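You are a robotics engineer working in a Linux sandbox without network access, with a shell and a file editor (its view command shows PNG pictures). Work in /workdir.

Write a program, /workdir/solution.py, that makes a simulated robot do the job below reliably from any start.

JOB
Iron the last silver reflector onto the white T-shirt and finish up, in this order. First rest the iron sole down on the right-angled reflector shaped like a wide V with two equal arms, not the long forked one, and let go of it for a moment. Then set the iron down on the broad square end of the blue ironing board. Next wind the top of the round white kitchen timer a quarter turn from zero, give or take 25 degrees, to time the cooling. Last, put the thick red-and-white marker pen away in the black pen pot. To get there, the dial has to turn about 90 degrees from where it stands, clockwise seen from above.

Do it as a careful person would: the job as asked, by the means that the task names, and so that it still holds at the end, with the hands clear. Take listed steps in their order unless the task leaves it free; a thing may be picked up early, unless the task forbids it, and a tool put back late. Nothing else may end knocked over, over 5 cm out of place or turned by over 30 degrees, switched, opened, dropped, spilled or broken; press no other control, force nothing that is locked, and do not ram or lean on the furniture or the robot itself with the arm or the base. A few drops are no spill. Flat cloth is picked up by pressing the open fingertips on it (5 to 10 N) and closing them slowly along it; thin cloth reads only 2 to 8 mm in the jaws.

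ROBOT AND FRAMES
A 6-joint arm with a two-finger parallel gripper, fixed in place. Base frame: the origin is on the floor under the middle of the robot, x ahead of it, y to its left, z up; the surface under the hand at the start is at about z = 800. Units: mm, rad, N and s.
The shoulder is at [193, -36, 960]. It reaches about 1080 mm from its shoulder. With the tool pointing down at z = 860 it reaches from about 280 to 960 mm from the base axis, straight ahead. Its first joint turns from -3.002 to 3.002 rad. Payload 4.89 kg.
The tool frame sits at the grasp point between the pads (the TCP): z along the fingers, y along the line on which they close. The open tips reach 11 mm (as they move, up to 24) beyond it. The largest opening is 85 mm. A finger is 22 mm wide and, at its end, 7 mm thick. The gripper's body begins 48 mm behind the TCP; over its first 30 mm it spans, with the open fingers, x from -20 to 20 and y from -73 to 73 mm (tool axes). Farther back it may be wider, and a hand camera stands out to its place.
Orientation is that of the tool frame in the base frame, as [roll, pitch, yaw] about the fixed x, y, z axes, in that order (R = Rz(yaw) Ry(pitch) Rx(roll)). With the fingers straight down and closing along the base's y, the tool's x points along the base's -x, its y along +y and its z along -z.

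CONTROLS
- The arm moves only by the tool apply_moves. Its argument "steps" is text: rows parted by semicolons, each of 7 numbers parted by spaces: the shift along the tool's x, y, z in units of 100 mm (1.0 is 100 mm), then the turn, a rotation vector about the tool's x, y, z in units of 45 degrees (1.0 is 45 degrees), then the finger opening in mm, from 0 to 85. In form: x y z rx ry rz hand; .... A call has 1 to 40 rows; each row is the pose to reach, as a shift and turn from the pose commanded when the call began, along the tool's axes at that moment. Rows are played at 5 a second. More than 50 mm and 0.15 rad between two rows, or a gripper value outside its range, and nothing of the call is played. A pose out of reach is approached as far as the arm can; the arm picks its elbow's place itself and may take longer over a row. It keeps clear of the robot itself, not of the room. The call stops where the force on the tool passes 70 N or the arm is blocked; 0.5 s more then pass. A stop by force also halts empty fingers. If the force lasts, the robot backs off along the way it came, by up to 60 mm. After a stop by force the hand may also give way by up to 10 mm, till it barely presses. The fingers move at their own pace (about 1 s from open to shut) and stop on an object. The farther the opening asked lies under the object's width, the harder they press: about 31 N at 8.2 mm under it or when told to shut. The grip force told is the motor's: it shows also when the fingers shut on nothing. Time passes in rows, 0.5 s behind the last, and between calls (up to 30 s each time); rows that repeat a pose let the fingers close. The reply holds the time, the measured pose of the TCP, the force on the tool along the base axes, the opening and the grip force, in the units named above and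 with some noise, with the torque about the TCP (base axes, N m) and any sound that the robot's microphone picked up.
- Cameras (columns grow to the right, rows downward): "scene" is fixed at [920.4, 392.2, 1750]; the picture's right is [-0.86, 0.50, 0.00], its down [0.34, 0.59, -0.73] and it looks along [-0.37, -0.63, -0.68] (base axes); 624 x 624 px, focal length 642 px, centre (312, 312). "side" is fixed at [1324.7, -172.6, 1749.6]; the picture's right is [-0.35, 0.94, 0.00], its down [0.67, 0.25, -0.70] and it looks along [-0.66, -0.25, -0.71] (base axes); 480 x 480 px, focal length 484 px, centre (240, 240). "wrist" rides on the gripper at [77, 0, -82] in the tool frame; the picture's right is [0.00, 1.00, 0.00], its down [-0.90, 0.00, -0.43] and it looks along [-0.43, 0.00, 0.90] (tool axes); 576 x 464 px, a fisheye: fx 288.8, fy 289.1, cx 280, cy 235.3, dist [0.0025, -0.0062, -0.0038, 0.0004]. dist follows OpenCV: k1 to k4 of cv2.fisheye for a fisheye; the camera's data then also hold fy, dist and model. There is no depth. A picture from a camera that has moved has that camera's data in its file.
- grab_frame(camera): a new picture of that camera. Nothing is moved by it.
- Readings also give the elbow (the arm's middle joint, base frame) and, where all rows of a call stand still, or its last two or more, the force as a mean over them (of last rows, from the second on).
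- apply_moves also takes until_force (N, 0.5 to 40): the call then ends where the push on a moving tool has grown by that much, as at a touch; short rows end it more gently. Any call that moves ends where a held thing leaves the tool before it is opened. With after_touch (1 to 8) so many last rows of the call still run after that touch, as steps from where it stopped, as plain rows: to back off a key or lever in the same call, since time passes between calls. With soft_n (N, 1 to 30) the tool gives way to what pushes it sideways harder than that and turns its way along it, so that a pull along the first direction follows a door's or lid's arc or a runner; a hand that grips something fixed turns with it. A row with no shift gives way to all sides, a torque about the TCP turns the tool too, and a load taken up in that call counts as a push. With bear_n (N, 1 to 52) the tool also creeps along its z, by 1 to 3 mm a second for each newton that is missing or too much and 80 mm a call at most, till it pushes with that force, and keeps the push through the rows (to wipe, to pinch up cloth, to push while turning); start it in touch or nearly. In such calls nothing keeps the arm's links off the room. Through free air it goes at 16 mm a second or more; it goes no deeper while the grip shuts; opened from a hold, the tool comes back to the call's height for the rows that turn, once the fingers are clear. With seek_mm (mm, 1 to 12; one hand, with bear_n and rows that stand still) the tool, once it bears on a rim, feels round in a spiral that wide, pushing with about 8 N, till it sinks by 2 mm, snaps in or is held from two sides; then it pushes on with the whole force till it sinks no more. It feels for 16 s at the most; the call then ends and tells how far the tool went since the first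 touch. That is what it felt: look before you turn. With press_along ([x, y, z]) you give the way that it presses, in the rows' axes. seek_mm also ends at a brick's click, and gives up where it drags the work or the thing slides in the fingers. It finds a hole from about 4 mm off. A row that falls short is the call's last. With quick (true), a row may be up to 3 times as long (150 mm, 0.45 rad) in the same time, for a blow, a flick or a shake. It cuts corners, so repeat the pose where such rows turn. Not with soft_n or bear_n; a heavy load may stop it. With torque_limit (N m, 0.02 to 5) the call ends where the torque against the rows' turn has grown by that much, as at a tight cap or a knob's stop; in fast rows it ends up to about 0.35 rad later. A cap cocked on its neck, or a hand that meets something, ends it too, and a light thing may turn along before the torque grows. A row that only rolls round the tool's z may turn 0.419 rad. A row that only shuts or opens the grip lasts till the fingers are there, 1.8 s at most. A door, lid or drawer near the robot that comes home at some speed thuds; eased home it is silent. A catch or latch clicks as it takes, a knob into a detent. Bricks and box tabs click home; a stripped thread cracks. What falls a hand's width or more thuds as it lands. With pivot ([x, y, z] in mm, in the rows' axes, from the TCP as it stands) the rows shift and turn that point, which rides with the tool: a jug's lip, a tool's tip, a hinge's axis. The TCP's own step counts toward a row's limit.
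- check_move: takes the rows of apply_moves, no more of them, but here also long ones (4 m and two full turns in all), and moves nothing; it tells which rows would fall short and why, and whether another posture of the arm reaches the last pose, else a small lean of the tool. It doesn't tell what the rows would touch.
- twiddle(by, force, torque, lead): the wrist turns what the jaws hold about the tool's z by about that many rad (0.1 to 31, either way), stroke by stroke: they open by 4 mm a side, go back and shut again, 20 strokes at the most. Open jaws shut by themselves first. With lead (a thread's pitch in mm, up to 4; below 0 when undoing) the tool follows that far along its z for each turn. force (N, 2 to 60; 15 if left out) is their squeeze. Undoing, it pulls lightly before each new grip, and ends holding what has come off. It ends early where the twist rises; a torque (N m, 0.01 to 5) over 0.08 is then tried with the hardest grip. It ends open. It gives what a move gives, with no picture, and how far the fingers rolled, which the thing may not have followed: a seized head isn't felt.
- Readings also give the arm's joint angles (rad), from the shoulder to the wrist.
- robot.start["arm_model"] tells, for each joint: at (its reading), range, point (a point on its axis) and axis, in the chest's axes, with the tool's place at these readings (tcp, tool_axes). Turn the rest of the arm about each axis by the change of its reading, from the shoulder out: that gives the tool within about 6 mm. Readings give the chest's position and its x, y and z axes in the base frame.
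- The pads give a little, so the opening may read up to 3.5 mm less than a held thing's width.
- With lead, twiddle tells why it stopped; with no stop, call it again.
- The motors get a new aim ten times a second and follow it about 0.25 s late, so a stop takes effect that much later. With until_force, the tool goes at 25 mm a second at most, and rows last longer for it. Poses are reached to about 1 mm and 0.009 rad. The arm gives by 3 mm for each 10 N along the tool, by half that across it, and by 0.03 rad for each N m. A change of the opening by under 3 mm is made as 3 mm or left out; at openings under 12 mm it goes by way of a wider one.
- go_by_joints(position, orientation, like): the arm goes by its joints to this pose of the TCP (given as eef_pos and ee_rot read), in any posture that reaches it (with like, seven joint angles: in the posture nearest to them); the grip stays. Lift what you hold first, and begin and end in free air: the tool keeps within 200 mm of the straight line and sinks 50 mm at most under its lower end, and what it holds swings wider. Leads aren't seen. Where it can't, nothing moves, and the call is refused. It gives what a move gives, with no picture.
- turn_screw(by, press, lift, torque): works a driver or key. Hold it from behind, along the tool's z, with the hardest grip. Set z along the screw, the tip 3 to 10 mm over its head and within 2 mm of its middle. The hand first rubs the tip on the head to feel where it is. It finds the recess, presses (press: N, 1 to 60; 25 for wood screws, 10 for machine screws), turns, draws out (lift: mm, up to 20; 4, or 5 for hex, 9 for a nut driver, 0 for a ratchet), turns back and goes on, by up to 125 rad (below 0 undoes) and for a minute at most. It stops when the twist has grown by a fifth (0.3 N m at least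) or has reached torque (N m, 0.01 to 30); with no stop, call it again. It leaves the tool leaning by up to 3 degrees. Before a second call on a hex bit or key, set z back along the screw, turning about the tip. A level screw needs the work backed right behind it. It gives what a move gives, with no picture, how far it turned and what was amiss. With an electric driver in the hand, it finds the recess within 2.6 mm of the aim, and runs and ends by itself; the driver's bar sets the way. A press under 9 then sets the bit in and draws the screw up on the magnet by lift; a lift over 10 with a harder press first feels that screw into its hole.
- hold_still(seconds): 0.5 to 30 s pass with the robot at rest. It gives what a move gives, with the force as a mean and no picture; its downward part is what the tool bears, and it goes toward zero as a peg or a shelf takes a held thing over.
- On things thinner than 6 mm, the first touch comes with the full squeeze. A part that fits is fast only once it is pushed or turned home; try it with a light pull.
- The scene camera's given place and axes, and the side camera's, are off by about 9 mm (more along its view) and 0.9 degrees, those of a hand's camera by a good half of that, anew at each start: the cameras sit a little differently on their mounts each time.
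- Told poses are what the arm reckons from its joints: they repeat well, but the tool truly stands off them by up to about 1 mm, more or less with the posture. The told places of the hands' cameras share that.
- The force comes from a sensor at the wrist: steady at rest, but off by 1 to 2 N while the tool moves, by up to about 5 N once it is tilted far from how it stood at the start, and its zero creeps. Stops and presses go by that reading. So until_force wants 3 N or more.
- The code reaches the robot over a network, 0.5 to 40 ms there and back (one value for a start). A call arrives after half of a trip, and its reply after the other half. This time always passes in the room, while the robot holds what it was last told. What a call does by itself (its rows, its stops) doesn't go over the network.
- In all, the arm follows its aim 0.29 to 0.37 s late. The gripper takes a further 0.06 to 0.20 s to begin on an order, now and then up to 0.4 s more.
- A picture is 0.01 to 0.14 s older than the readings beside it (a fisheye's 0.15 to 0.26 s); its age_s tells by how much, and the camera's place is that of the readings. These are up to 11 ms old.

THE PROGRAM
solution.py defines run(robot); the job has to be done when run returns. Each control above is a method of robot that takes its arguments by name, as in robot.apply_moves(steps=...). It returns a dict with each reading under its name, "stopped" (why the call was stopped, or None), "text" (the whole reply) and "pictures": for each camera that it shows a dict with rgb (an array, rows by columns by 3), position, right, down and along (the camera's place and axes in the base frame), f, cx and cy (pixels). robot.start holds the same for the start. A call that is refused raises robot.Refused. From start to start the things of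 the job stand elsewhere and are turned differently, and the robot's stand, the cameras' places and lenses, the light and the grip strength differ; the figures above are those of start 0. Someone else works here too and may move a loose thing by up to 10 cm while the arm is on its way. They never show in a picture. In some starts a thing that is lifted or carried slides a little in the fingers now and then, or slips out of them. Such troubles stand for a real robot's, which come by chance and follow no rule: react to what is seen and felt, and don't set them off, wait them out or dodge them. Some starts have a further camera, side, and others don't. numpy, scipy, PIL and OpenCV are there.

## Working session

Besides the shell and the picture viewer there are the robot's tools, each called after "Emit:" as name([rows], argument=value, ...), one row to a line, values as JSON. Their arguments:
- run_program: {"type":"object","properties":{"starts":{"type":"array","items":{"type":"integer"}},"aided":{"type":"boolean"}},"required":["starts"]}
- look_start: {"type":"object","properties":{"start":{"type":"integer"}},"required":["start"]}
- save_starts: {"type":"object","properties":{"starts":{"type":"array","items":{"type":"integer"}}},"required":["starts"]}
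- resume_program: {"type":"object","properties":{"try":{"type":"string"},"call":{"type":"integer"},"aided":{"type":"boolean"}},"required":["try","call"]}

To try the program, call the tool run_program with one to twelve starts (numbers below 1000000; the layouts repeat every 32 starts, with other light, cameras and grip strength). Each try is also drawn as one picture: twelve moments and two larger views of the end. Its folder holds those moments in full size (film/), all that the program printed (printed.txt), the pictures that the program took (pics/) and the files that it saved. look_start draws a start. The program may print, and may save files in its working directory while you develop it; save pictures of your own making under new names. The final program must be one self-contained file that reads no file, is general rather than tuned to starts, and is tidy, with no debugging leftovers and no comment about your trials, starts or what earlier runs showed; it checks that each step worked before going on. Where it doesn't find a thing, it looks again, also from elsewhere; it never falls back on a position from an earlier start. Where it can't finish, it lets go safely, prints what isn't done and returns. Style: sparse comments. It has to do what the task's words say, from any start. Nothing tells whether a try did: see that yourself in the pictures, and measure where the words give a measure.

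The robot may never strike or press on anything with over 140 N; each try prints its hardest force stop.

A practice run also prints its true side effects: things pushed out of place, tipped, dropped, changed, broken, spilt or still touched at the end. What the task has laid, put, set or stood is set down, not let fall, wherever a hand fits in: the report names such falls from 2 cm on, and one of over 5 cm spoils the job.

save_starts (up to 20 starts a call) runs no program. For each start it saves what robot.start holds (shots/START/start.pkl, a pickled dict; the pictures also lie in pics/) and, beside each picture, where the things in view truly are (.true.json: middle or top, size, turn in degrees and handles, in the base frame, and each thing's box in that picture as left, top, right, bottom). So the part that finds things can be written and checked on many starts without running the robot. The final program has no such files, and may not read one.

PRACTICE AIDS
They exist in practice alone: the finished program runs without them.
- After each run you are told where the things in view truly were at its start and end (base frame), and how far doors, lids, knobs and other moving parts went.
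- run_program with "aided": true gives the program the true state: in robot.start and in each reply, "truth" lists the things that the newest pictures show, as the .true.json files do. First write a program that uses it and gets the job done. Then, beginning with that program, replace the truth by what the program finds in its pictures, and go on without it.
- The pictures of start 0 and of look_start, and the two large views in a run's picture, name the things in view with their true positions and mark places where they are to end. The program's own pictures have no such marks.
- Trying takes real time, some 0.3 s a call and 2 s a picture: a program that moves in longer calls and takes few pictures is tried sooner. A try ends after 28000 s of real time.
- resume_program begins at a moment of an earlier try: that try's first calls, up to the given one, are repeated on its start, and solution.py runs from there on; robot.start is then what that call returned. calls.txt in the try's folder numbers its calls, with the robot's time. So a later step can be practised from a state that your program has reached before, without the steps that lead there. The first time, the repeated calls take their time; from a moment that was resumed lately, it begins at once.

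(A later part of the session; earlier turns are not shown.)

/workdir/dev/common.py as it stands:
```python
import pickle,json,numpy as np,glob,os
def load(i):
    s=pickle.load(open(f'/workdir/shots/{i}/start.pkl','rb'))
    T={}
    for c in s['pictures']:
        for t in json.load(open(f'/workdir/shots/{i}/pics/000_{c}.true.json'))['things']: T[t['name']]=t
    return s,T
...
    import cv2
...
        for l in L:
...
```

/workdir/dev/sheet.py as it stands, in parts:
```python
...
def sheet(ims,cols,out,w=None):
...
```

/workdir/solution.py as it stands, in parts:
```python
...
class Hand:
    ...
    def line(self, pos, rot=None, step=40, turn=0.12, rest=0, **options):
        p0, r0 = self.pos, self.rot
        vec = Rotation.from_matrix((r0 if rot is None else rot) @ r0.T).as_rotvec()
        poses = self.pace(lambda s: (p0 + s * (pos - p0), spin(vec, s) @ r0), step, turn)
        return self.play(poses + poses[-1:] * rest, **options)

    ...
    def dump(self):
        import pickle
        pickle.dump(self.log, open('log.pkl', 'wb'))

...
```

Emit:
run_program(starts=[1,3,7,9,15,21,23,30], aided=true)

```text
start 1: the program ran to its end; ended at 52 s after 26 calls; force stops 0; side effects: none; picture: runs/009_start1/film.png
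truly, at the start (base frame, mm): iron middle [1035.0, -225.0, 872.0], turned 10.0 degrees; chevron reflector middle [520.0, -633.0, 803.0], its own corners [[528.0, -588.0, 804.0], [474.0, -641.0, 805.0], [545.0, -659.0, 802.0], [545.0, -659.0, 802.0]], 100% lying open; ironing board square end top [389.0, -841.0, 800.0], turned -135.0 degrees; dial middle [556.0, -248.0, 848.0], turned to 0.0 degrees (shut 0.0, open 355.0); laundry marker middle [612.0, 57.0, 809.0], turned 84.0 degrees; pen pot middle [206.0, -304.0, 849.0], turned -129.0 degrees
truly, at the end (base frame, mm): iron middle [1035.0, -225.0, 872.0], turned 10.0 degrees; chevron reflector middle [520.0, -633.0, 803.0], its own corners [[528.0, -588.0, 804.0], [474.0, -641.0, 805.0], [545.0, -659.0, 802.0], [545.0, -659.0, 802.0]], 100% lying open; ironing board square end top [389.0, -841.0, 800.0], turned -135.0 degrees; dial middle [556.0, -248.0, 848.0], turned to 0.0 degrees (shut 0.0, open 355.0); laundry marker middle [612.0, 57.0, 809.0], turned 84.0 degrees; pen pot middle [206.0, -304.0, 849.0], turned -129.0 degrees; kitchen timer middle [556.0, -248.0, 817.0], turned 73.0 degrees
truly, parts that move: dial turns from 0 (shut) to 355 (open) degrees: 0 at the start, 0 to 0 on the way, 0 at the end; iron heat dial turns from 0 (shut) to 270 (open) degrees: 200 at the start, 200 to 200 on the way, 200 at the end; iron power slider slides from 0 (shut) to 13 (open) mm: 13 at the start, 13 to 13 on the way, 13 at the end

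start 3: the program ran to its end; ended at 44 s after 25 calls; force stops 0; side effects: none; picture: runs/009_start3/film.png
truly, at the start (base frame, mm): iron middle [892.0, 349.0, 873.0], turned -41.0 degrees; chevron reflector middle [765.0, -80.0, 803.0], its own corners [[739.0, -42.0, 804.0], [739.0, -118.0, 805.0], [801.0, -80.0, 802.0], [801.0, -80.0, 802.0]], 100% lying open; ironing board square end top [820.0, -320.0, 800.0], turned -90.0 degrees; dial middle [361.0, -27.0, 848.0], turned to 0.0 degrees (shut 0.0, open 355.0); laundry marker middle [483.0, 151.0, 809.0], turned -84.0 degrees; pen pot middle [508.0, -324.0, 849.0], turned 168.0 degrees; kitchen timer middle [361.0, -27.0, 817.0], turned 5.0 degrees
truly, at the end (base frame, mm): iron middle [892.0, 349.0, 873.0], turned -41.0 degrees; chevron reflector middle [765.0, -80.0, 803.0], its own corners [[739.0, -42.0, 804.0], [739.0, -118.0, 805.0], [801.0, -80.0, 802.0], [801.0, -80.0, 802.0]], 100% lying open; ironing board square end top [820.0, -320.0, 800.0], turned -90.0 degrees; dial middle [361.0, -27.0, 848.0], turned to 0.0 degrees (shut 0.0, open 355.0); laundry marker middle [483.0, 151.0, 809.0], turned -84.0 degrees; pen pot middle [508.0, -324.0, 849.0], turned 168.0 degrees; kitchen timer middle [361.0, -27.0, 817.0], turned 5.0 degrees; pencil middle [470.0, -680.0, 804.0], turned -81.0 degrees; drawstring middle [712.0, -475.0, 665.0]
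truly, parts that move: dial turns from 0 (shut) to 355 (open) degrees: 0 at the start, 0 to 0 on the way, 0 at the end; iron heat dial turns from 0 (shut) to 270 (open) degrees: 200 at the start, 200 to 200 on the way, 200 at the end; iron power slider slides from 0 (shut) to 13 (open) mm: 13 at the start, 13 to 13 on the way, 13 at the end
no side 0

start 7: the program ran to its end; ended at 50 s after 26 calls; force stops 0; side effects: none; picture: runs/009_start7/film.png
truly, at the start (base frame, mm): iron middle [997.0, -239.0, 872.0], turned 8.0 degrees; chevron reflector middle [379.0, -775.0, 803.0], its own corners [[386.0, -729.0, 804.0], [333.0, -782.0, 805.0], [404.0, -800.0, 802.0], [404.0, -800.0, 802.0]], 100% lying open; ironing board square end top [248.0, -983.0, 800.0], turned -135.0 degrees; dial middle [182.0, -388.0, 848.0], turned to 0.0 degrees (shut 0.0, open 355.0); laundry marker middle [372.0, -296.0, 809.0], turned 155.0 degrees; pen pot middle [253.0, -547.0, 849.0], turned -120.0 degrees
truly, at the end (base frame, mm): iron middle [997.0, -239.0, 872.0], turned 8.0 degrees; chevron reflector middle [379.0, -775.0, 803.0], its own corners [[386.0, -729.0, 804.0], [333.0, -782.0, 805.0], [404.0, -800.0, 802.0], [404.0, -800.0, 802.0]], 100% lying open; ironing board square end top [248.0, -983.0, 800.0], turned -135.0 degrees; dial middle [182.0, -388.0, 848.0], turned to 0.0 degrees (shut 0.0, open 355.0); laundry marker middle [372.0, -296.0, 809.0], turned 155.0 degrees; pen pot middle [253.0, -547.0, 849.0], turned -120.0 degrees; kitchen timer middle [182.0, -388.0, 817.0], turned -109.0 degrees; drop-shaped reflector middle [522.0, -650.0, 802.0], its own corners [[530.0, -635.0, 802.0], [492.0, -649.0, 802.0], [526.0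, -667.0, 802.0], [552.0, -649.0, 802.0]], 100% lying open; wavy reflector middle [527.0, -683.0, 802.0], its own corners [[565.0, -654.0, 802.0], [481.0, -714.0, 802.0], [486.0, -716.0, 802.0], [566.0, -687.0, 802.0]], 100% lying open; forked reflector middle [539.0, -754.0, 802.0], its own corners [[521.0, -711.0, 802.0], [521.0, -711.0, 802.0], [535.0, -812.0, 802.0], [576.0, -706.0, 802.0]], 100% lying open; t-shirt middle [539.0, -724.0, 779.0], its own corners [[600.0, -363.0, 803.0], [188.0, -791.0, 803.0], [503.0, -1004.0, 597.0], [818.0, -687.0, 597.0]], 72% lying open
truly, parts that move: dial turns from 0 (shut) to 355 (open) degrees: 0 at the start, 0 to 0 on the way, 0 at the end; iron heat dial turns from 0 (shut) to 270 (open) degrees: 200 at the start, 200 to 200 on the way, 200 at the end; iron power slider slides from 0 (shut) to 13 (open) mm: 13 at the start, 13 to 13 on the way, 13 at the end

start 9: the program ran to its end; ended at 48 s after 25 calls; force stops 0; side effects: none; picture: runs/009_start9/film.png
truly, at the start (base frame, mm): iron middle [1049.0, -238.0, 872.0], turned 19.0 degrees; chevron reflector middle [520.0, -633.0, 803.0], its own corners [[528.0, -588.0, 804.0], [474.0, -641.0, 805.0], [545.0, -659.0, 802.0], [545.0, -659.0, 802.0]], 100% lying open; ironing board square end top [389.0, -841.0, 800.0], turned -135.0 degrees; dial middle [315.0, -268.0, 848.0], turned to 0.0 degrees (shut 0.0, open 355.0); laundry marker middle [500.0, -281.0, 809.0], turned -108.0 degrees; pen pot middle [368.0, -383.0, 849.0], turned -30.0 degrees; reflector strip middle [834.0, -42.0, 800.0], its own corners [[879.0, 13.0, 800.0], [773.0, -79.0, 800.0], [790.0, -98.0, 800.0], [896.0, -6.0, 800.0]], 100% lying open
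truly, at the end (base frame, mm): iron middle [1049.0, -238.0, 872.0], turned 19.0 degrees; chevron reflector middle [520.0, -633.0, 803.0], its own corners [[528.0, -588.0, 804.0], [474.0, -641.0, 805.0], [545.0, -659.0, 802.0], [545.0, -659.0, 802.0]], 100% lying open; ironing board square end top [389.0, -841.0, 800.0], turned -135.0 degrees; dial middle [315.0, -268.0, 848.0], turned to 0.0 degrees (shut 0.0, open 355.0); laundry marker middle [500.0, -281.0, 809.0], turned -108.0 degrees; pen pot middle [368.0, -383.0, 849.0], turned -30.0 degrees; kitchen timer middle [315.0, -268.0, 817.0], turned 171.0 degrees; drop-shaped reflector middle [663.0, -509.0, 802.0], its own corners [[671.0, -494.0, 802.0], [633.0, -507.0, 802.0], [667.0, -525.0, 802.0], [693.0, -508.0, 802.0]], 100% lying open; wavy reflector middle [669.0, -542.0, 802.0], its own corners [[706.0, -513.0, 802.0], [622.0, -572.0, 802.0], [628.0, -575.0, 802.0], [707.0, -546.0, 802.0]], 100% lying open
truly, parts that move: dial turns from 0 (shut) to 355 (open) degrees: 0 at the start, 0 to 0 on the way, 0 at the end; iron heat dial turns from 0 (shut) to 270 (open) degrees: 200 at the start, 200 to 200 on the way, 200 at the end; iron power slider slides from 0 (shut) to 13 (open) mm: 13 at the start, 13 to 13 on the way, 13 at the end
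no side 0

start 15: the program ran to its end; ended at 48 s after 25 calls; force stops 0; side effects: none; picture: runs/009_start15/film.png
truly, at the start (base frame, mm): iron middle [728.0, 377.0, 872.0], turned -69.0 degrees; chevron reflector middle [715.0, -380.0, 803.0], its own corners [[689.0, -342.0, 804.0], [688.0, -418.0, 805.0], [751.0, -380.0, 802.0], [751.0, -380.0, 802.0]], 100% lying open; ironing board square end top [770.0, -620.0, 800.0], turned -90.0 degrees; dial middle [229.0, -203.0, 848.0], turned to 0.0 degrees (shut 0.0, open 355.0); laundry marker middle [439.0, -140.0, 809.0], turned -172.0 degrees; pen pot middle [249.0, -427.0, 849.0], turned 130.0 degrees; drop-shaped reflector middle [729.0, -191.0, 802.0], its own corners [[723.0, -175.0, 802.0], [707.0, -211.0, 802.0], [743.0, -200.0, 802.0], [749.0, -169.0, 802.0]], 100% lying open; wavy reflector middle [756.0, -210.0, 802.0], its own corners [[762.0, -164.0, 802.0], [745.0, -265.0, 802.0], [750.0, -263.0, 802.0], [786.0, -186.0, 802.0]], 100% lying open
truly, at the end (base frame, mm): iron middle [728.0, 377.0, 872.0], turned -69.0 degrees; chevron reflector middle [715.0, -380.0, 803.0], its own corners [[689.0, -342.0, 804.0], [688.0, -418.0, 805.0], [751.0, -380.0, 802.0], [751.0, -380.0, 802.0]], 100% lying open; ironing board square end top [770.0, -620.0, 800.0], turned -90.0 degrees; dial middle [229.0, -203.0, 848.0], turned to 0.0 degrees (shut 0.0, open 355.0); laundry marker middle [439.0, -140.0, 809.0], turned -172.0 degrees; pen pot middle [249.0, -427.0, 849.0], turned 130.0 degrees; kitchen timer middle [229.0, -203.0, 817.0], turned 81.0 degrees
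truly, parts that move: dial turns from 0 (shut) to 355 (open) degrees: 0 at the start, 0 to 0 on the way, 0 at the end; iron power slider slides from 0 (shut) to 13 (open) mm: 13 at the start, 13 to 13 on the way, 13 at the end; iron heat dial turns from 0 (shut) to 270 (open) degrees: 200 at the start, 200 to 200 on the way, 200 at the end
no side 0

start 21: the program ran to its end; ended at 50 s after 26 calls; force stops 0; side effects: none; picture: runs/009_start21/film.png
truly, at the start (base frame, mm): iron middle [862.0, 603.0, 872.0], turned -75.0 degrees; chevron reflector middle [815.0, -80.0, 803.0], its own corners [[789.0, -42.0, 804.0], [789.0, -118.0, 805.0], [851.0, -80.0, 802.0], [851.0, -80.0, 802.0]], 100% lying open; ironing board square end top [870.0, -320.0, 800.0], turned -90.0 degrees; dial middle [434.0, 168.0, 848.0], turned to 0.0 degrees (shut 0.0, open 355.0); laundry marker middle [490.0, 345.0, 809.0], turned -95.0 degrees; pen pot middle [334.0, -258.0, 849.0], turned 22.0 degrees; kitchen timer middle [434.0, 168.0, 817.0], turned -17.0 degrees
truly, at the end (base frame, mm): iron middle [862.0, 603.0, 872.0], turned -75.0 degrees; chevron reflector middle [815.0, -80.0, 803.0], its own corners [[789.0, -42.0, 804.0], [789.0, -118.0, 805.0], [851.0, -80.0, 802.0], [851.0, -80.0, 802.0]], 100% lying open; ironing board square end top [870.0, -320.0, 800.0], turned -90.0 degrees; dial middle [434.0, 168.0, 848.0], turned to 0.0 degrees (shut 0.0, open 355.0); laundry marker middle [490.0, 345.0, 809.0], turned -95.0 degrees; pen pot middle [334.0, -258.0, 849.0], turned 22.0 degrees
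truly, parts that move: dial turns from 0 (shut) to 355 (open) degrees: 0 at the start, 0 to 0 on the way, 0 at the end; iron power slider slides from 0 (shut) to 13 (open) mm: 13 at the start, 13 to 13 on the way, 13 at the end; iron heat dial turns from 0 (shut) to 270 (open) degrees: 200 at the start, 200 to 200 on the way, 200 at the end

start 23: the program ran to its end; ended at 47 s after 25 calls; force stops 0; side effects: none; picture: runs/009_start23/film.png
truly, at the start (base frame, mm): iron middle [844.0, 637.0, 872.0], turned -161.0 degrees; chevron reflector middle [765.0, -30.0, 803.0], its own corners [[739.0, 8.0, 804.0], [739.0, -68.0, 805.0], [801.0, -30.0, 802.0], [801.0, -30.0, 802.0]], 100% lying open; ironing board square end top [820.0, -270.0, 800.0], turned -90.0 degrees; dial middle [373.0, 236.0, 848.0], turned to 0.0 degrees (shut 0.0, open 355.0); laundry marker middle [422.0, 379.0, 809.0], turned -154.0 degrees; pen pot middle [452.0, -293.0, 849.0], turned -37.0 degrees; drop-shaped reflector middle [779.0, 159.0, 802.0], its own corners [[773.0, 175.0, 802.0], [757.0, 139.0, 802.0], [793.0, 150.0, 802.0], [800.0, 181.0, 802.0]], 100% lying open; wavy reflector middle [806.0, 140.0, 802.0], its own corners [[812.0, 186.0, 802.0], [795.0, 85.0, 802.0], [800.0, 87.0, 802.0], [836.0, 164.0, 802.0]], 100% lying open; kitchen timer middle [373.0, 236.0, 817.0], turned 154.0 degrees
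truly, at the end (base frame, mm): iron middle [844.0, 637.0, 872.0], turned -161.0 degrees; chevron reflector middle [765.0, -30.0, 803.0], its own corners [[739.0, 8.0, 804.0], [739.0, -68.0, 805.0], [801.0, -30.0, 802.0], [801.0, -30.0, 802.0]], 100% lying open; ironing board square end top [820.0, -270.0, 800.0], turned -90.0 degrees; dial middle [373.0, 236.0, 848.0], turned to 0.0 degrees (shut 0.0, open 355.0); laundry marker middle [422.0, 379.0, 809.0], turned -154.0 degrees; pen pot middle [452.0, -293.0, 849.0], turned -37.0 degrees; pencil middle [470.0, -630.0, 804.0], turned -81.0 degrees; ruler middle [410.0, -650.0, 801.0], turned -94.0 degrees
truly, parts that move: dial turns from 0 (shut) to 355 (open) degrees: 0 at the start, 0 to 0 on the way, 0 at the end; iron power slider slides from 0 (shut) to 13 (open) mm: 13 at the start, 13 to 13 on the way, 13 at the end; iron heat dial turns from 0 (shut) to 270 (open) degrees: 200 at the start, 200 to 200 on the way, 200 at the end
no side 0

start 30: the program ran to its end; ended at 50 s after 25 calls; force stops 0; side effects: none; picture: runs/009_start30/film.png
truly, at the start (base frame, mm): iron middle [981.0, -270.0, 872.0], turned 41.0 degrees; chevron reflector middle [379.0, -775.0, 803.0], its own corners [[386.0, -729.0, 804.0], [333.0, -782.0, 805.0], [404.0, -800.0, 802.0], [404.0, -800.0, 802.0]], 100% lying open; ironing board square end top [247.0, -983.0, 800.0], turned -135.0 degrees; dial middle [202.0, -250.0, 848.0], turned to 0.0 degrees (shut 0.0, open 355.0); laundry marker middle [335.0, -290.0, 809.0], turned -58.0 degrees; pen pot middle [132.0, -429.0, 849.0], turned -128.0 degrees; kitchen timer middle [202.0, -250.0, 817.0], turned 157.0 degrees; drop-shaped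 reflector middle [522.0, -650.0, 802.0], its own corners [[529.0, -635.0, 802.0], [492.0, -649.0, 802.0], [526.0, -667.0, 802.0], [552.0, -650.0, 802.0]], 100% lying open; wavy reflector middle [527.0, -683.0, 802.0], its own corners [[564.0, -654.0, 802.0], [481.0, -714.0, 802.0], [486.0, -716.0, 802.0], [566.0, -687.0, 802.0]], 100% lying open
truly, at the end (base frame, mm): iron middle [981.0, -270.0, 872.0], turned 41.0 degrees; chevron reflector middle [379.0, -775.0, 803.0], its own corners [[386.0, -729.0, 804.0], [333.0, -782.0, 805.0], [404.0, -800.0, 802.0], [404.0, -800.0, 802.0]], 100% lying open; ironing board square end top [247.0, -983.0, 800.0], turned -135.0 degrees; dial middle [202.0, -250.0, 848.0], turned to 0.0 degrees (shut 0.0, open 355.0); laundry marker middle [335.0, -290.0, 809.0], turned -58.0 degrees; pen pot middle [132.0, -429.0, 849.0], turned -128.0 degrees; kitchen timer middle [202.0, -250.0, 817.0], turned 157.0 degrees
truly, parts that move: dial turns from 0 (shut) to 355 (open) degrees: 0 at the start, 0 to 0 on the way, 0 at the end; iron heat dial turns from 0 (shut) to 270 (open) degrees: 200 at the start, 200 to 200 on the way, 200 at the end; iron power slider slides from 0 (shut) to 13 (open) mm: 13 at the start, 13 to 13 on the way, 13 at the end
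no side 0
```

```bash
cd /workdir; cat >> dev/common.py <<'E'
def logs(pattern):
    import cv2
    for d in sorted(glob.glob('/workdir/runs/'+pattern)):
        if not os.path.exists(d+'/log.pkl'): continue
        L=pickle.load(open(d+'/log.pkl','rb'))
        for l in L:
            if l['pic']['rgb'].ndim<3: l['pic']['rgb']=cv2.imdecode(l['pic']['rgb'],1)
        yield d.split('/')[-1],L
E
python3 - <<'E'
import sys; sys.path.insert(0,'dev')
from common import *; from sheet import sheet
D=list(logs('009*'))
ims=[l['pic']['rgb'][...,::-1] for l in D[1][1][:4]]
for tag in ('iron','pot'):
    ims+=[[l for l in L if l['tag']==tag][0]['pic']['rgb'][...,::-1] for n,L in D]
sheet(ims,4,'pics/a.png',470)
E
```

```text
(no output)
```

View /workdir/pics/a.png

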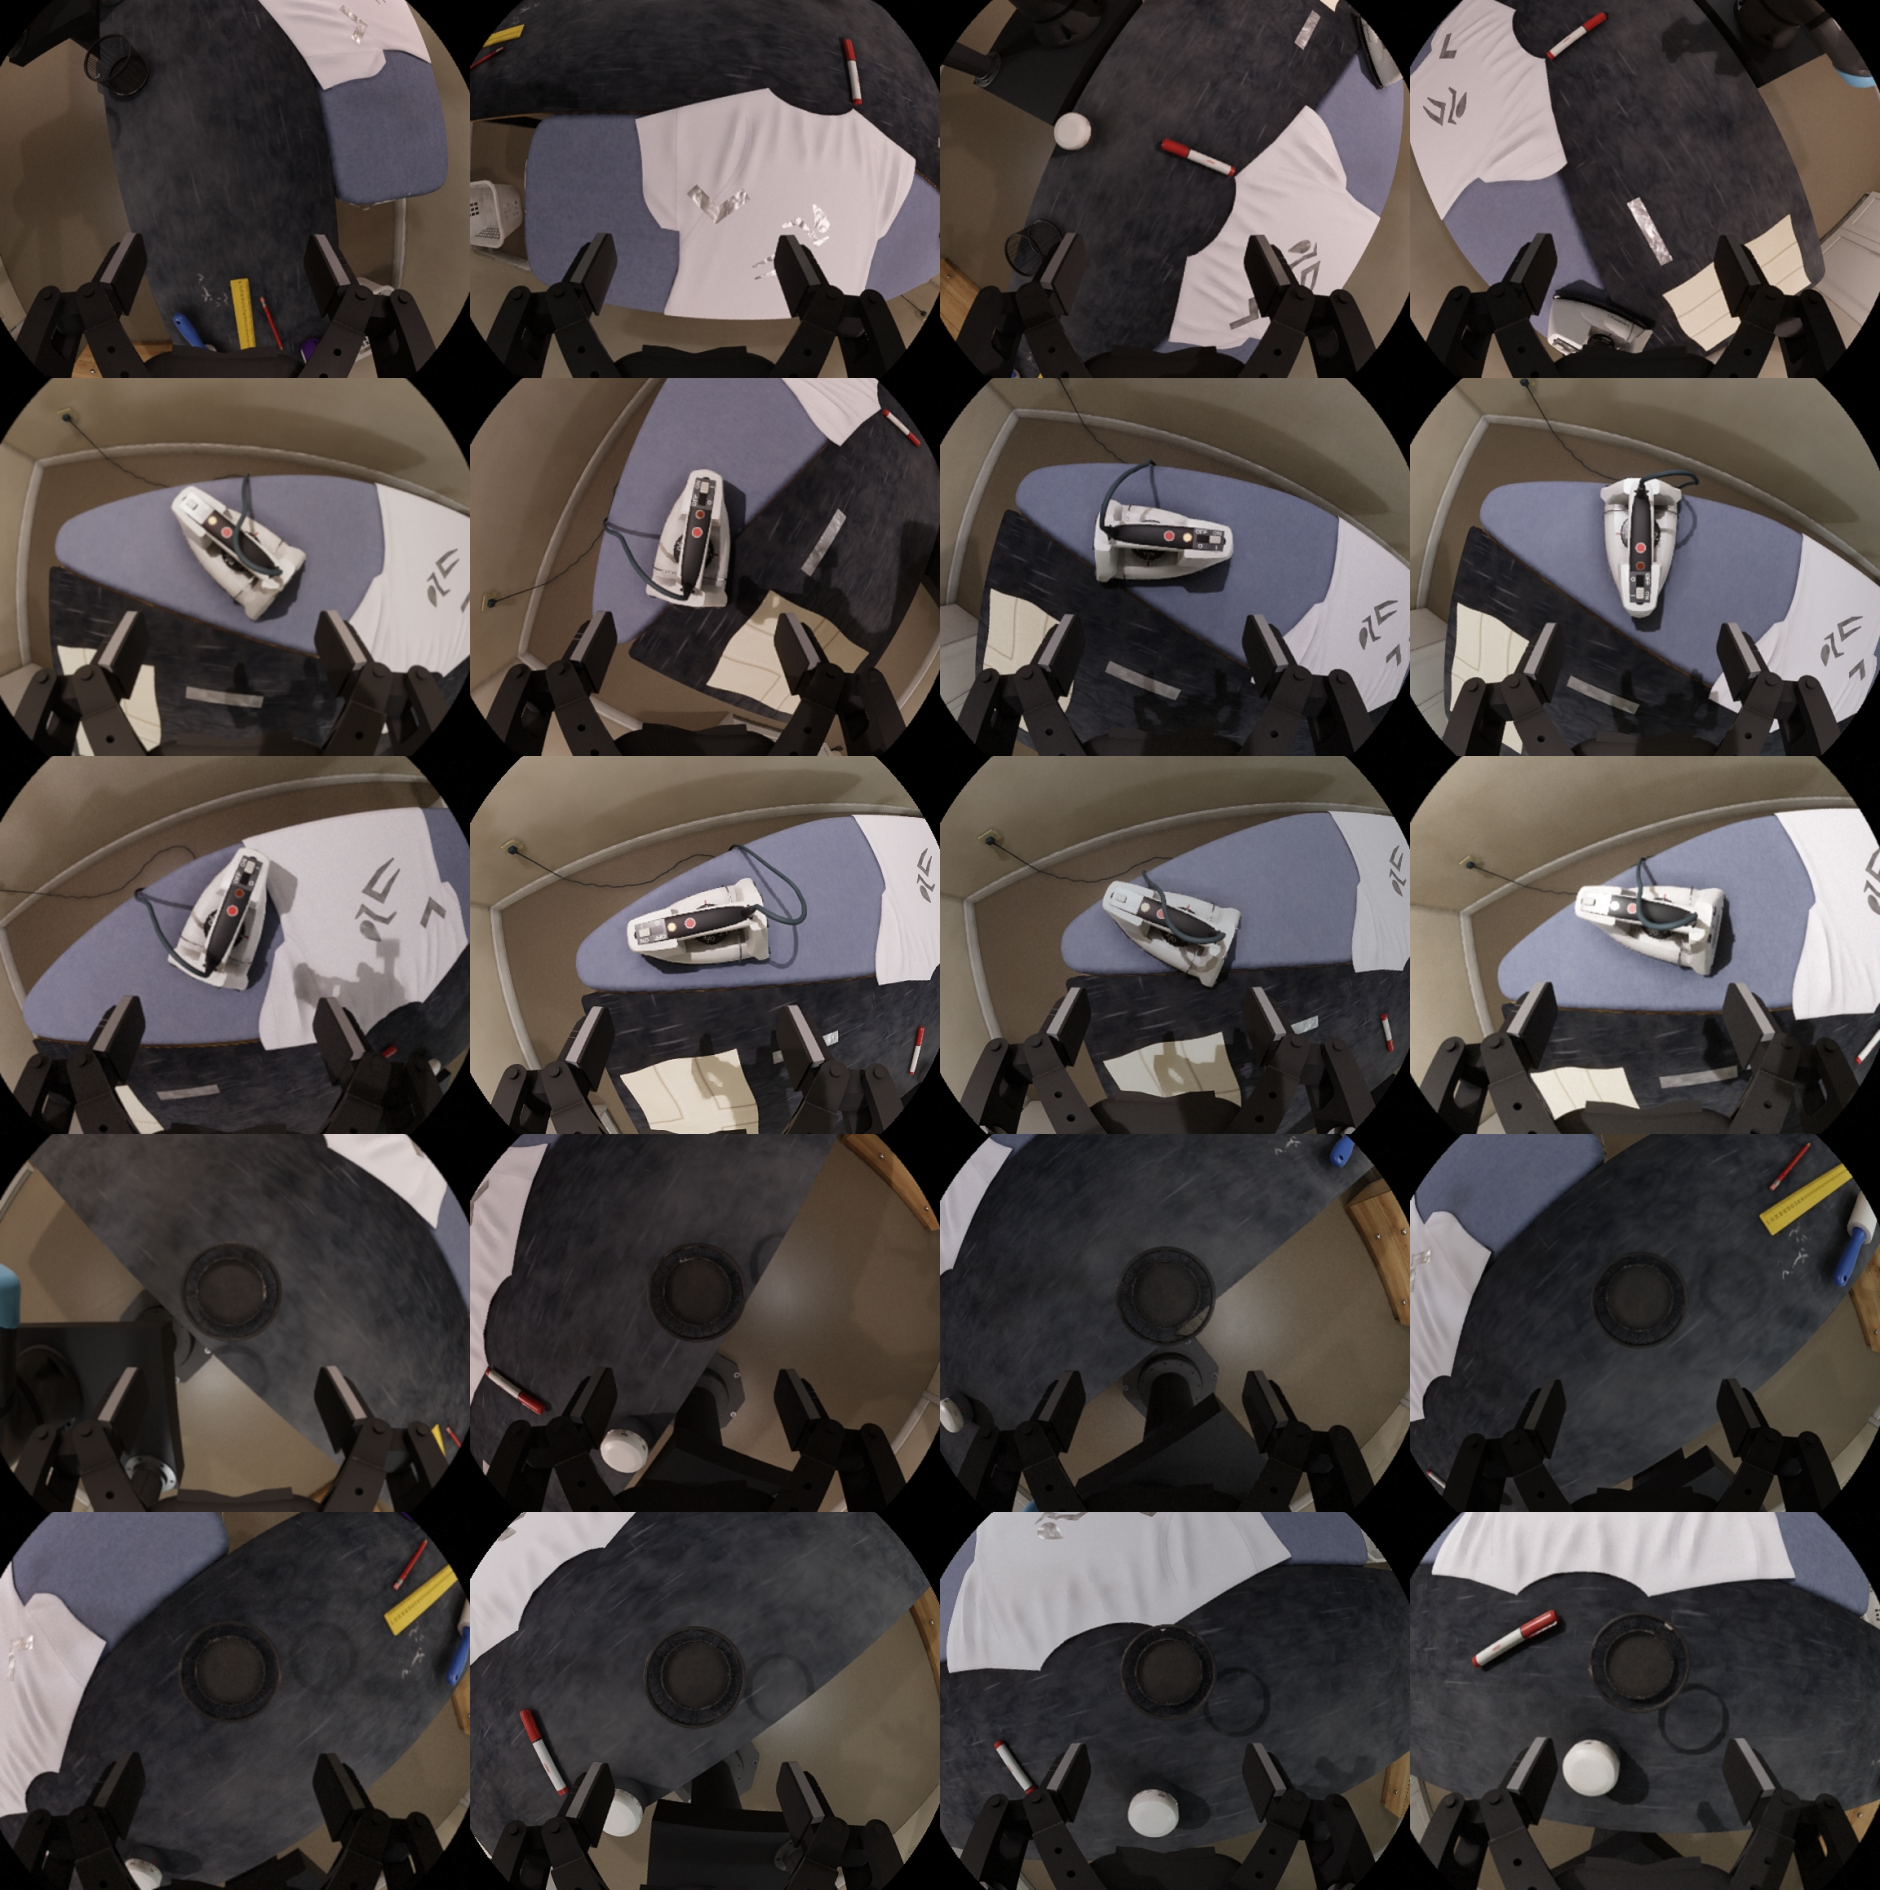

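```bash
cd /workdir; mkdir -p src; cat > src/a_head.py <<'E'
"""Iron the V reflector on, park the iron, wind the timer and put the marker in its pot. Units: mm, rad, N."""
from collections import namedtuple
from itertools import combinations, product

import cv2
import numpy as np
from scipy.optimize import least_squares, minimize
from scipy.spatial.transform import Rotation

TOP = 800.0
UP = np.array([0.0, 0.0, 1.0])
CAMERA = np.array([77.0, 0.0, -82.0])

Spot = namedtuple("Spot", "score pos yaw")


class Failed(Exception):
    pass


def unit(v):
    return np.asarray(v, float) / np.linalg.norm(v)


def wrap(angle):
    return (angle + np.pi) % (2 * np.pi) - np.pi


def heading(angle):
    return np.array([np.cos(angle), np.sin(angle), 0.0])


def bearing(v):
    return np.arctan2(v[1], v[0])


def spin(axis, angle=1.0):
    return cv2.Rodrigues(np.asarray(axis, float) * angle)[0]


def above(point, height):
    return np.array([point[0], point[1], TOP + height])


def apart(a, b):
    return np.hypot(a[0] - b[0], a[1] - b[1])


def blur(image, sigma):
    return cv2.GaussianBlur(image, (0, 0), sigma)


def tip_reach(opening):
    return 24 - 13 * (opening / 85) ** 2


E
cat > src/b_view.py <<'E'
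# ---------------------------------------------------------------- cameras

class View:
    """A picture with its camera model."""

    def __init__(self, pic):
        self.rgb = np.asarray(pic["rgb"], np.float32)
        self.told = np.array(pic["position"], float), np.array([pic["right"], pic["down"], pic["along"]], float)
        self.origin, self.axes = self.told
        self.focal = np.array([pic["f"], pic.get("fy", pic["f"])])
        self.centre = np.array([pic["cx"], pic["cy"]]) - 0.5
        self.dist = np.array(pic["dist"]) if pic.get("model") == "fisheye" else None
        self.clear = np.ones(self.rgb.shape[:2], np.float32)
        if self.dist is not None:
            rows, cols = np.indices(self.clear.shape)
            self.clear[np.hypot(cols - self.centre[0], rows - self.centre[1]) > self.focal[0]] = 0
        grey = self.rgb.mean(axis=2)
        self.light = np.log(grey + 12)
        low, high = np.percentile(grey, [95, 99])
        white = np.median(self.rgb[(grey >= low) & (grey <= high)], axis=0) + 1
        r, g, b = np.moveaxis(self.rgb / np.clip(white / white.mean(), 0.85, 1.15), 2, 0)
        self.red = np.clip((r - np.maximum(g, b)) / (r + 25) - 0.15, 0, 0.3)
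        self.blue = (b - r) / white.mean()
        self.pale = np.minimum(np.minimum(g, b) / max(white.mean(), 150), 1)

    def remount(self, error):
        origin, axes = self.told
        self.origin, self.axes = origin + error[:3] @ axes, spin(error[3:]) @ axes

    def hide_gripper(self, pos, rot, opening):
        half, tip = opening / 2, tip_reach(opening)
        pad = [(13, half - 2, tip + 3), (13, half + 13, tip + 3), (13, half - 2, tip - 42), (16, half + 24, tip - 36)]
        links = [(22, half, tip - 34), (22, half + 36, tip - 38), (22, 2, -72), (22, 78, -80)]
        body = [(22, 0, -58), (22, 45, -58), (38, 0, -74), (38, 45, -74), (0, 0, -90), (0, 45, -90)]
        for part, side in product((pad, links, body), (1, -1)):
            corners = np.vstack([np.array(part) * (front, side, 1) for front in (1, -1)])
            hull = cv2.convexHull(self.pixel(pos + corners @ rot.T).astype(np.int32))
            cv2.fillConvexPoly(self.clear, hull, 0)
            cv2.polylines(self.clear, [hull], True, 0, 10)

    def bend(self, angle):
        return 1 + sum(k * angle ** (2 * i + 2) for i, k in enumerate(self.dist))

    def pixel(self, points):
        c = (np.asarray(points, float) - self.origin) @ self.axes.T
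        if self.dist is None:
            flat = c[..., :2] / np.maximum(c[..., 2:], 1)
        else:
            r = np.maximum(np.linalg.norm(c[..., :2], axis=-1, keepdims=True), 1e-9)
            angle = np.arctan2(r, c[..., 2:])
            flat = c[..., :2] / r * angle * self.bend(np.minimum(angle, 1.4))
        return flat * self.focal + self.centre

    def drop(self, pixels, z):
        """Where the rays through these pixels meet the level z."""
        flat = (np.asarray(pixels, float) - self.centre) / self.focal
        r = np.maximum(np.linalg.norm(flat, axis=-1, keepdims=True), 1e-9)
        angle = np.arctan(r)
        if self.dist is not None:
            for _ in range(4):
                angle = r / self.bend(angle)
        ray = np.concatenate([flat / r * np.sin(angle), np.cos(angle)], axis=-1) @ self.axes
        return self.origin + ray * (z - self.origin[2]) / np.minimum(ray[..., 2:], -1e-3)

    def sample(self, points, *layers):
        px = self.pixel(points).astype(np.float32)
        return [cv2.remap(getattr(self, name), px[..., 0], px[..., 1], cv2.INTER_LINEAR).reshape(px.shape[:-1])
                for name in layers]


def level_grid(centre, reach, cell):
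    steps = np.arange(-round(reach / cell), round(reach / cell) + 1) * cell
    x, y = np.meshgrid(steps, steps)
    return np.dstack([x, y, np.zeros_like(x)]) + centre


def mount_error(views, centre):
    """The shift and turn of the hand camera on its mount that make its pictures of the work top agree."""
    cell, half, slack = 2.0, 11, 11
    grid = level_grid(above(centre, 1), 700, cell)
    maps = []
    for view in views:
        light, clear = view.sample(grid, "light", "clear")
        clear[np.linalg.norm(grid - view.origin, axis=2) > 700] = 0
        maps.append((view, blur(light, 0.8) - blur(light, 5),
                     cv2.erode(np.uint8(clear > 0.99), np.ones((31, 31)), borderValue=0)))
    pairs = []
    for (a, map_a, clear_a), (b, map_b, clear_b) in combinations(maps, 2):
        corners = cv2.goodFeaturesToTrack(np.tanh(8 * map_a), 150, 0.02, 12, mask=clear_a & clear_b, blockSize=11)
        matches = []
        for x, y in [] if corners is None else corners[:, 0]:
            patch = cv2.getRectSubPix(map_a, (2 * half + 1,) * 2, (x, y))
            window = cv2.getRectSubPix(map_b, (2 * (half + slack) + 1,) * 2, (x, y))
            score = cv2.resize(cv2.matchTemplate(window, patch, cv2.TM_CCOEFF_NORMED), None, fx=9, fy=9,
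                               interpolation=cv2.INTER_LANCZOS4)
            _, best, _, at = cv2.minMaxLoc(score)
            if best > 0.65:
                here = grid[int(y), int(x)]
                matches.append((here, here + np.append((np.array(at) - 4) / 9 - slack, 0) * cell))
        if matches:
            pairs.append((a, a.pixel([m[0] for m in matches]), b, b.pixel([m[1] for m in matches])))
    spread = np.array([3, 3, 3, 0.006, 0.006, 0.006])

    def misfit(x):
        for view in views:
            view.remount(x * spread)
        gaps = [(a.drop(pa, TOP + 1) - b.drop(pb, TOP + 1))[:, :2].ravel() for a, pa, b, pb in pairs]
        return np.concatenate(gaps + [x])

    x = np.zeros(6)
    for scale in (5, 1):
        x = least_squares(misfit, x, loss="cauchy", f_scale=scale).x
    #D print('calib', sum(len(p[1]) for p in pairs), np.median(np.abs(misfit(x))).round(2), (x * spread).round(4))
    return x * spread


E
cat > dev/build.sh <<'E'
#!/bin/bash
# build.sh [dev]: lines starting with "#D " are switched on in a dev build and removed otherwise
cd /workdir
cat src/*.py | sed -E 's/^( *)#D /\1/' > dev/sol.py
if [ "$1" = dev ]; then cp dev/sol.py solution.py; elif [ "$1" = final ]; then cat src/*.py | grep -vE '^ *#D ' > solution.py; fi
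E
chmod +x dev/build.sh; dev/build.sh
cat > dev/prep.py <<'E'
import sys; sys.path.insert(0,'/workdir/dev')
from common import *; from sol import *; from sheet import sheet
def board_of(T):
    e=T['ironing board square end']; return Spot(1,np.array(e['top']),np.radians(e['yaw']))
def data(pattern='009*'):
    f='/workdir/dev/cal.pkl'; C=pickle.load(open(f,'rb')) if os.path.exists(f) else {}
    for n,L in logs(pattern):
        def mk(l,err):
            v=View(l['pic'])
            if l['cam']=='wrist': v.remount(err); v.hide_gripper(l['pos'],l['rot'],l['opening'])
            return v
        if n not in C:
            b=board_of(L[-1]['T'])
            C[n]=mount_error([mk(l,np.zeros(6)) for l in L if l['tag']=='survey'],b.pos+spin(UP,b.yaw)@[-400,-300,0]); pickle.dump(C,open(f,'wb'))
        for l in L: l['v']=mk(l,C[n])
        yield n,L,L[-1]['T']
def grid(im,x0,y0,S,step):
    im=np.ascontiguousarray(im[...,::-1].clip(0,255).astype(np.uint8))
    for a in range(-1500,1500,step):
        x=int((a-x0)*S); cv2.line(im,(x,0),(x,im.shape[0]),(0,130,0),1); cv2.putText(im,str(a),(x+2,12),0,.4,(0,255,255))
        y=int((y0-a)*S); cv2.line(im,(0,y),(im.shape[1],y),(0,130,0),1); cv2.putText(im,str(a),(2,y-2),0,.4,(0,255,255))
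    return im
E
cat > dev/t1.py <<'E'
from prep import *
import time; t=time.time(); D=list(data()); print(time.time()-t)
def stack(name,tag,x0,x1,y1,z,S=5,yaw=None,g=1):
    X,Y=np.meshgrid(np.arange(x0,x1,1/S),np.arange(y1,-y1,-1/S)); A=[]
    for n,L,T in D:
        for l in L:
            if l['tag']==tag:
                A.append(l['v'].sample(np.dstack([X,Y,X*0])@spin(UP,np.radians(T[yaw or name]['yaw'])).T+above(T[name]['centre'],z),'rgb')[0])
    return grid(np.mean(A,0)*g,x0,y1,S,10)
e='ironing board square end'
v=D[0][1][1]['v']
sheet([stack('iron','iron',-100,100,45,126),stack('laundry marker','marker',-100,100,45,10),np.hstack([stack('chevron reflector','chevron',-55,55,45,3,yaw=e),stack('dial','timer',-45,45,45,50,yaw=e)]),np.hstack([stack('pen pot','pot',-50,50,45,98,yaw=e,g=3),stack('pen pot','pot',-50,50,45,4,yaw=e,g=3)]),(v.rgb*.7+(1-v.clear[...,None])*[70,0,0])[...,::-1].astype(np.uint8)],2,'/workdir/pics/a.png')
E
python3 dev/t1.py
```

```text
calib 386 0.87 [ 5.4940e-01  1.5927e+00  4.3536e+00 -2.7000e-03  3.8000e-03 -3.3000e-03]
calib 463 0.64 [ 2.5816 -0.4186 -1.3248  0.0026 -0.0027  0.0099]
calib 499 0.8 [ 3.5329e+00  9.5650e-01 -3.2414e+00  1.7000e-03 -3.1000e-03  2.0000e-04]
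calib 496 0.53 [ 4.0230e-01 -5.1875e+00 -6.9357e+00 -2.0000e-03 -1.2000e-03  4.2000e-03]
calib 457 0.76 [ 2.6405e+00 -2.3790e-01  7.2213e+00 -5.0000e-04  8.2000e-03  9.8000e-03]
calib 423 0.96 [ 3.3936e+00 -7.1819e+00  3.6803e+00 -3.0000e-04  1.3000e-03 -8.4000e-03]
calib 378 0.99 [ 4.9420e-01 -8.5510e-01 -7.3822e+00 -5.1000e-03  1.0000e-03 -8.9000e-03]
calib 453 1.13 [-4.1560e-01  4.3100e+00  5.9944e+00  2.1000e-03 -1.4000e-03  5.3000e-03]
10.175227165222168Traceback (most recent call last):
  File "/workdir/dev/t1.py", line 12, in <module>
    sheet([stack('iron','iron',-100,100,45,126),stack('laundry marker','marker',-100,100,45,10),np.hstack([stack('chevron reflector','chevron',-55,55,45,3,yaw=e),stack('dial','timer',-45,45,45,50,yaw=e)]),np.hstack([stack('pen pot','pot',-50,50,45,98,yaw=e,g=3),stack('pen pot','pot',-50,50,45,4,yaw=e,g=3)]),(v.rgb*.7+(1-v.clear[...,None])*[70,0,0])[...,::-1].astype(np.uint8)],2,'/workdir/pics/a.png')
           ~~~~~^^^^^^^^^^^^^^^^^^^^^^^^^^^^^^^
  File "/workdir/dev/t1.py", line 8, in stack
    A.append(l['v'].sample(np.dstack([X,Y,X*0])@spin(UP,np.radians(T[yaw or name]['yaw'])).T+above(T[name]['centre'],z),'rgb')[0])
             ~~~~~~~~~~~~~^^^^^^^^^^^^^^^^^^^^^^^^^^^^^^^^^^^^^^^^^^^^^^^^^^^^^^^^^^^^^^^^^^^^^^^^^^^^^^^^^^^^^^^^^^^^^^^^^^^^
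  File "/workdir/dev/sol.py", line 123, in sample
    return [cv2.remap(getattr(self, name), px[..., 0], px[..., 1], cv2.INTER_LINEAR).reshape(px.shape[:-1])
            ~~~~~~~~~~~~~~~~~~~~~~~~~~~~~~~~~~~~~~~~~~~~~~~~~~~~~~~~~~~~~~~~~~~~~~~~~~~~~~~~^^^^^^^^^^^^^^^
ValueError: cannot reshape array of size 1350000 into shape (450,1000)
```

View /workdir/pics/a.png

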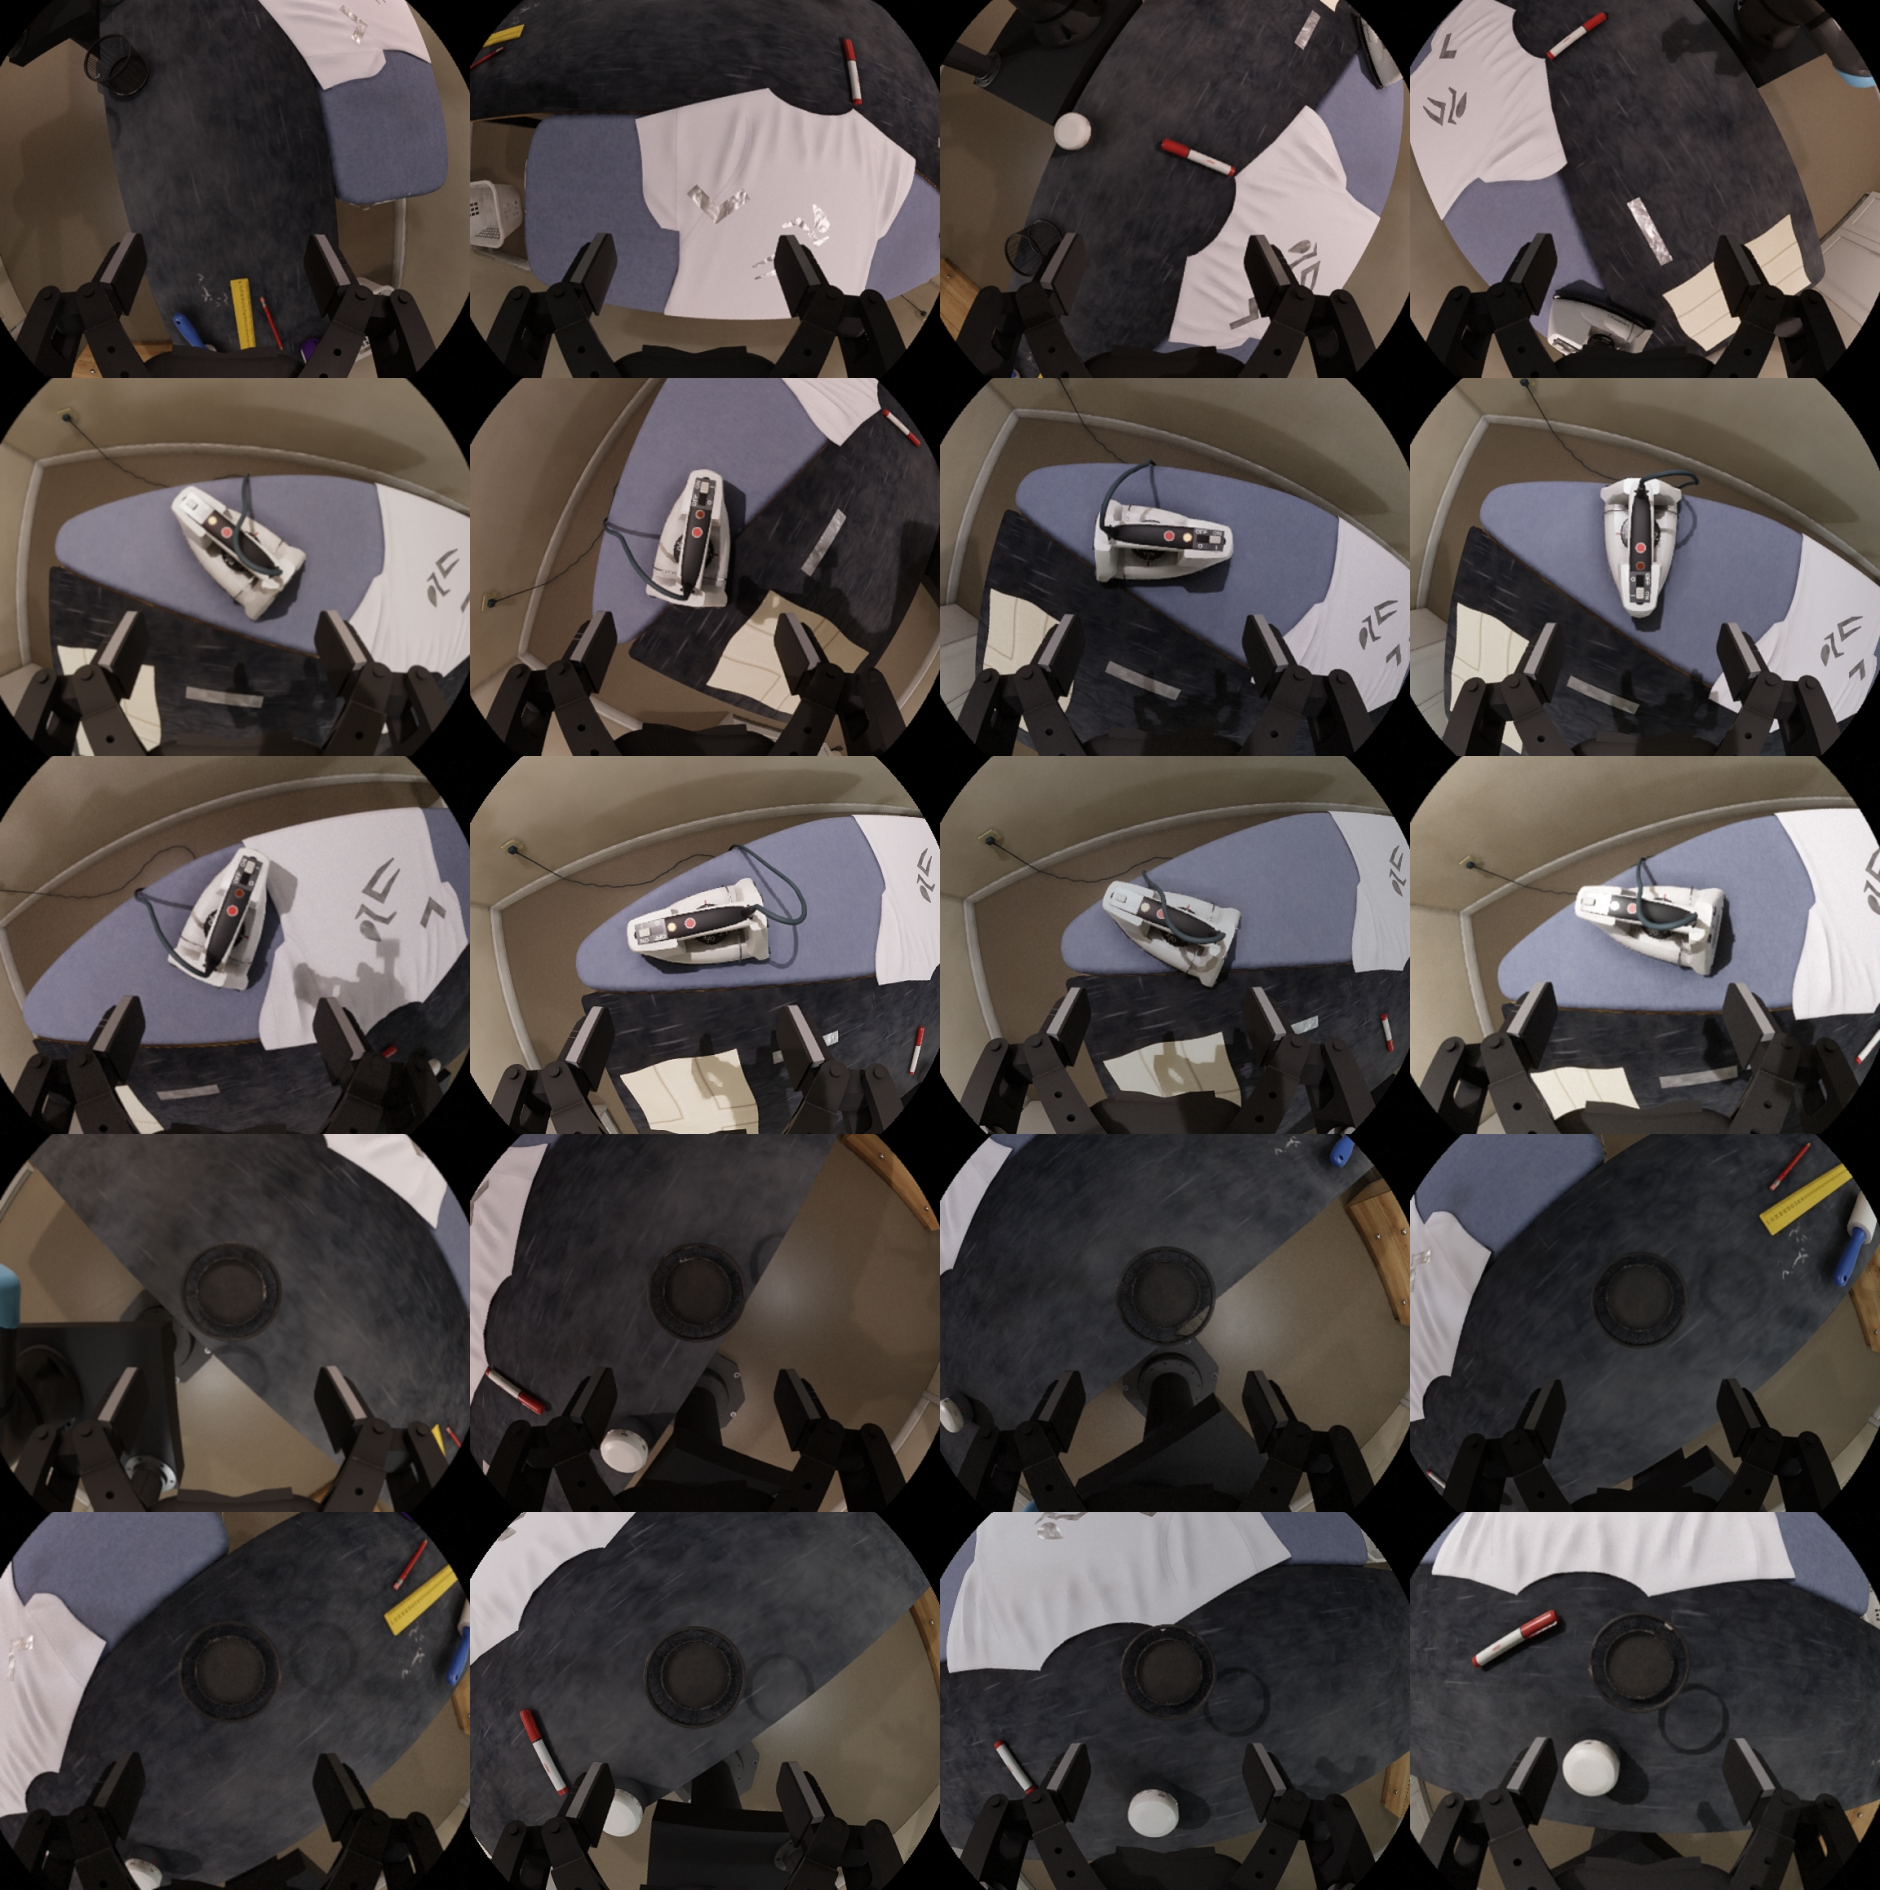

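```bash
cd /workdir; python3 - <<'E'
s=open('src/b_view.py').read()
s=s.replace('''cv2.INTER_LINEAR).reshape(px.shape[:-1])
                for name in layers]''','''cv2.INTER_LINEAR) for name in layers]''')
open('src/b_view.py','w').write(s)
E
dev/build.sh; rm pics/a.png; python3 dev/t1.py
```

```text
2.9978458881378174
```

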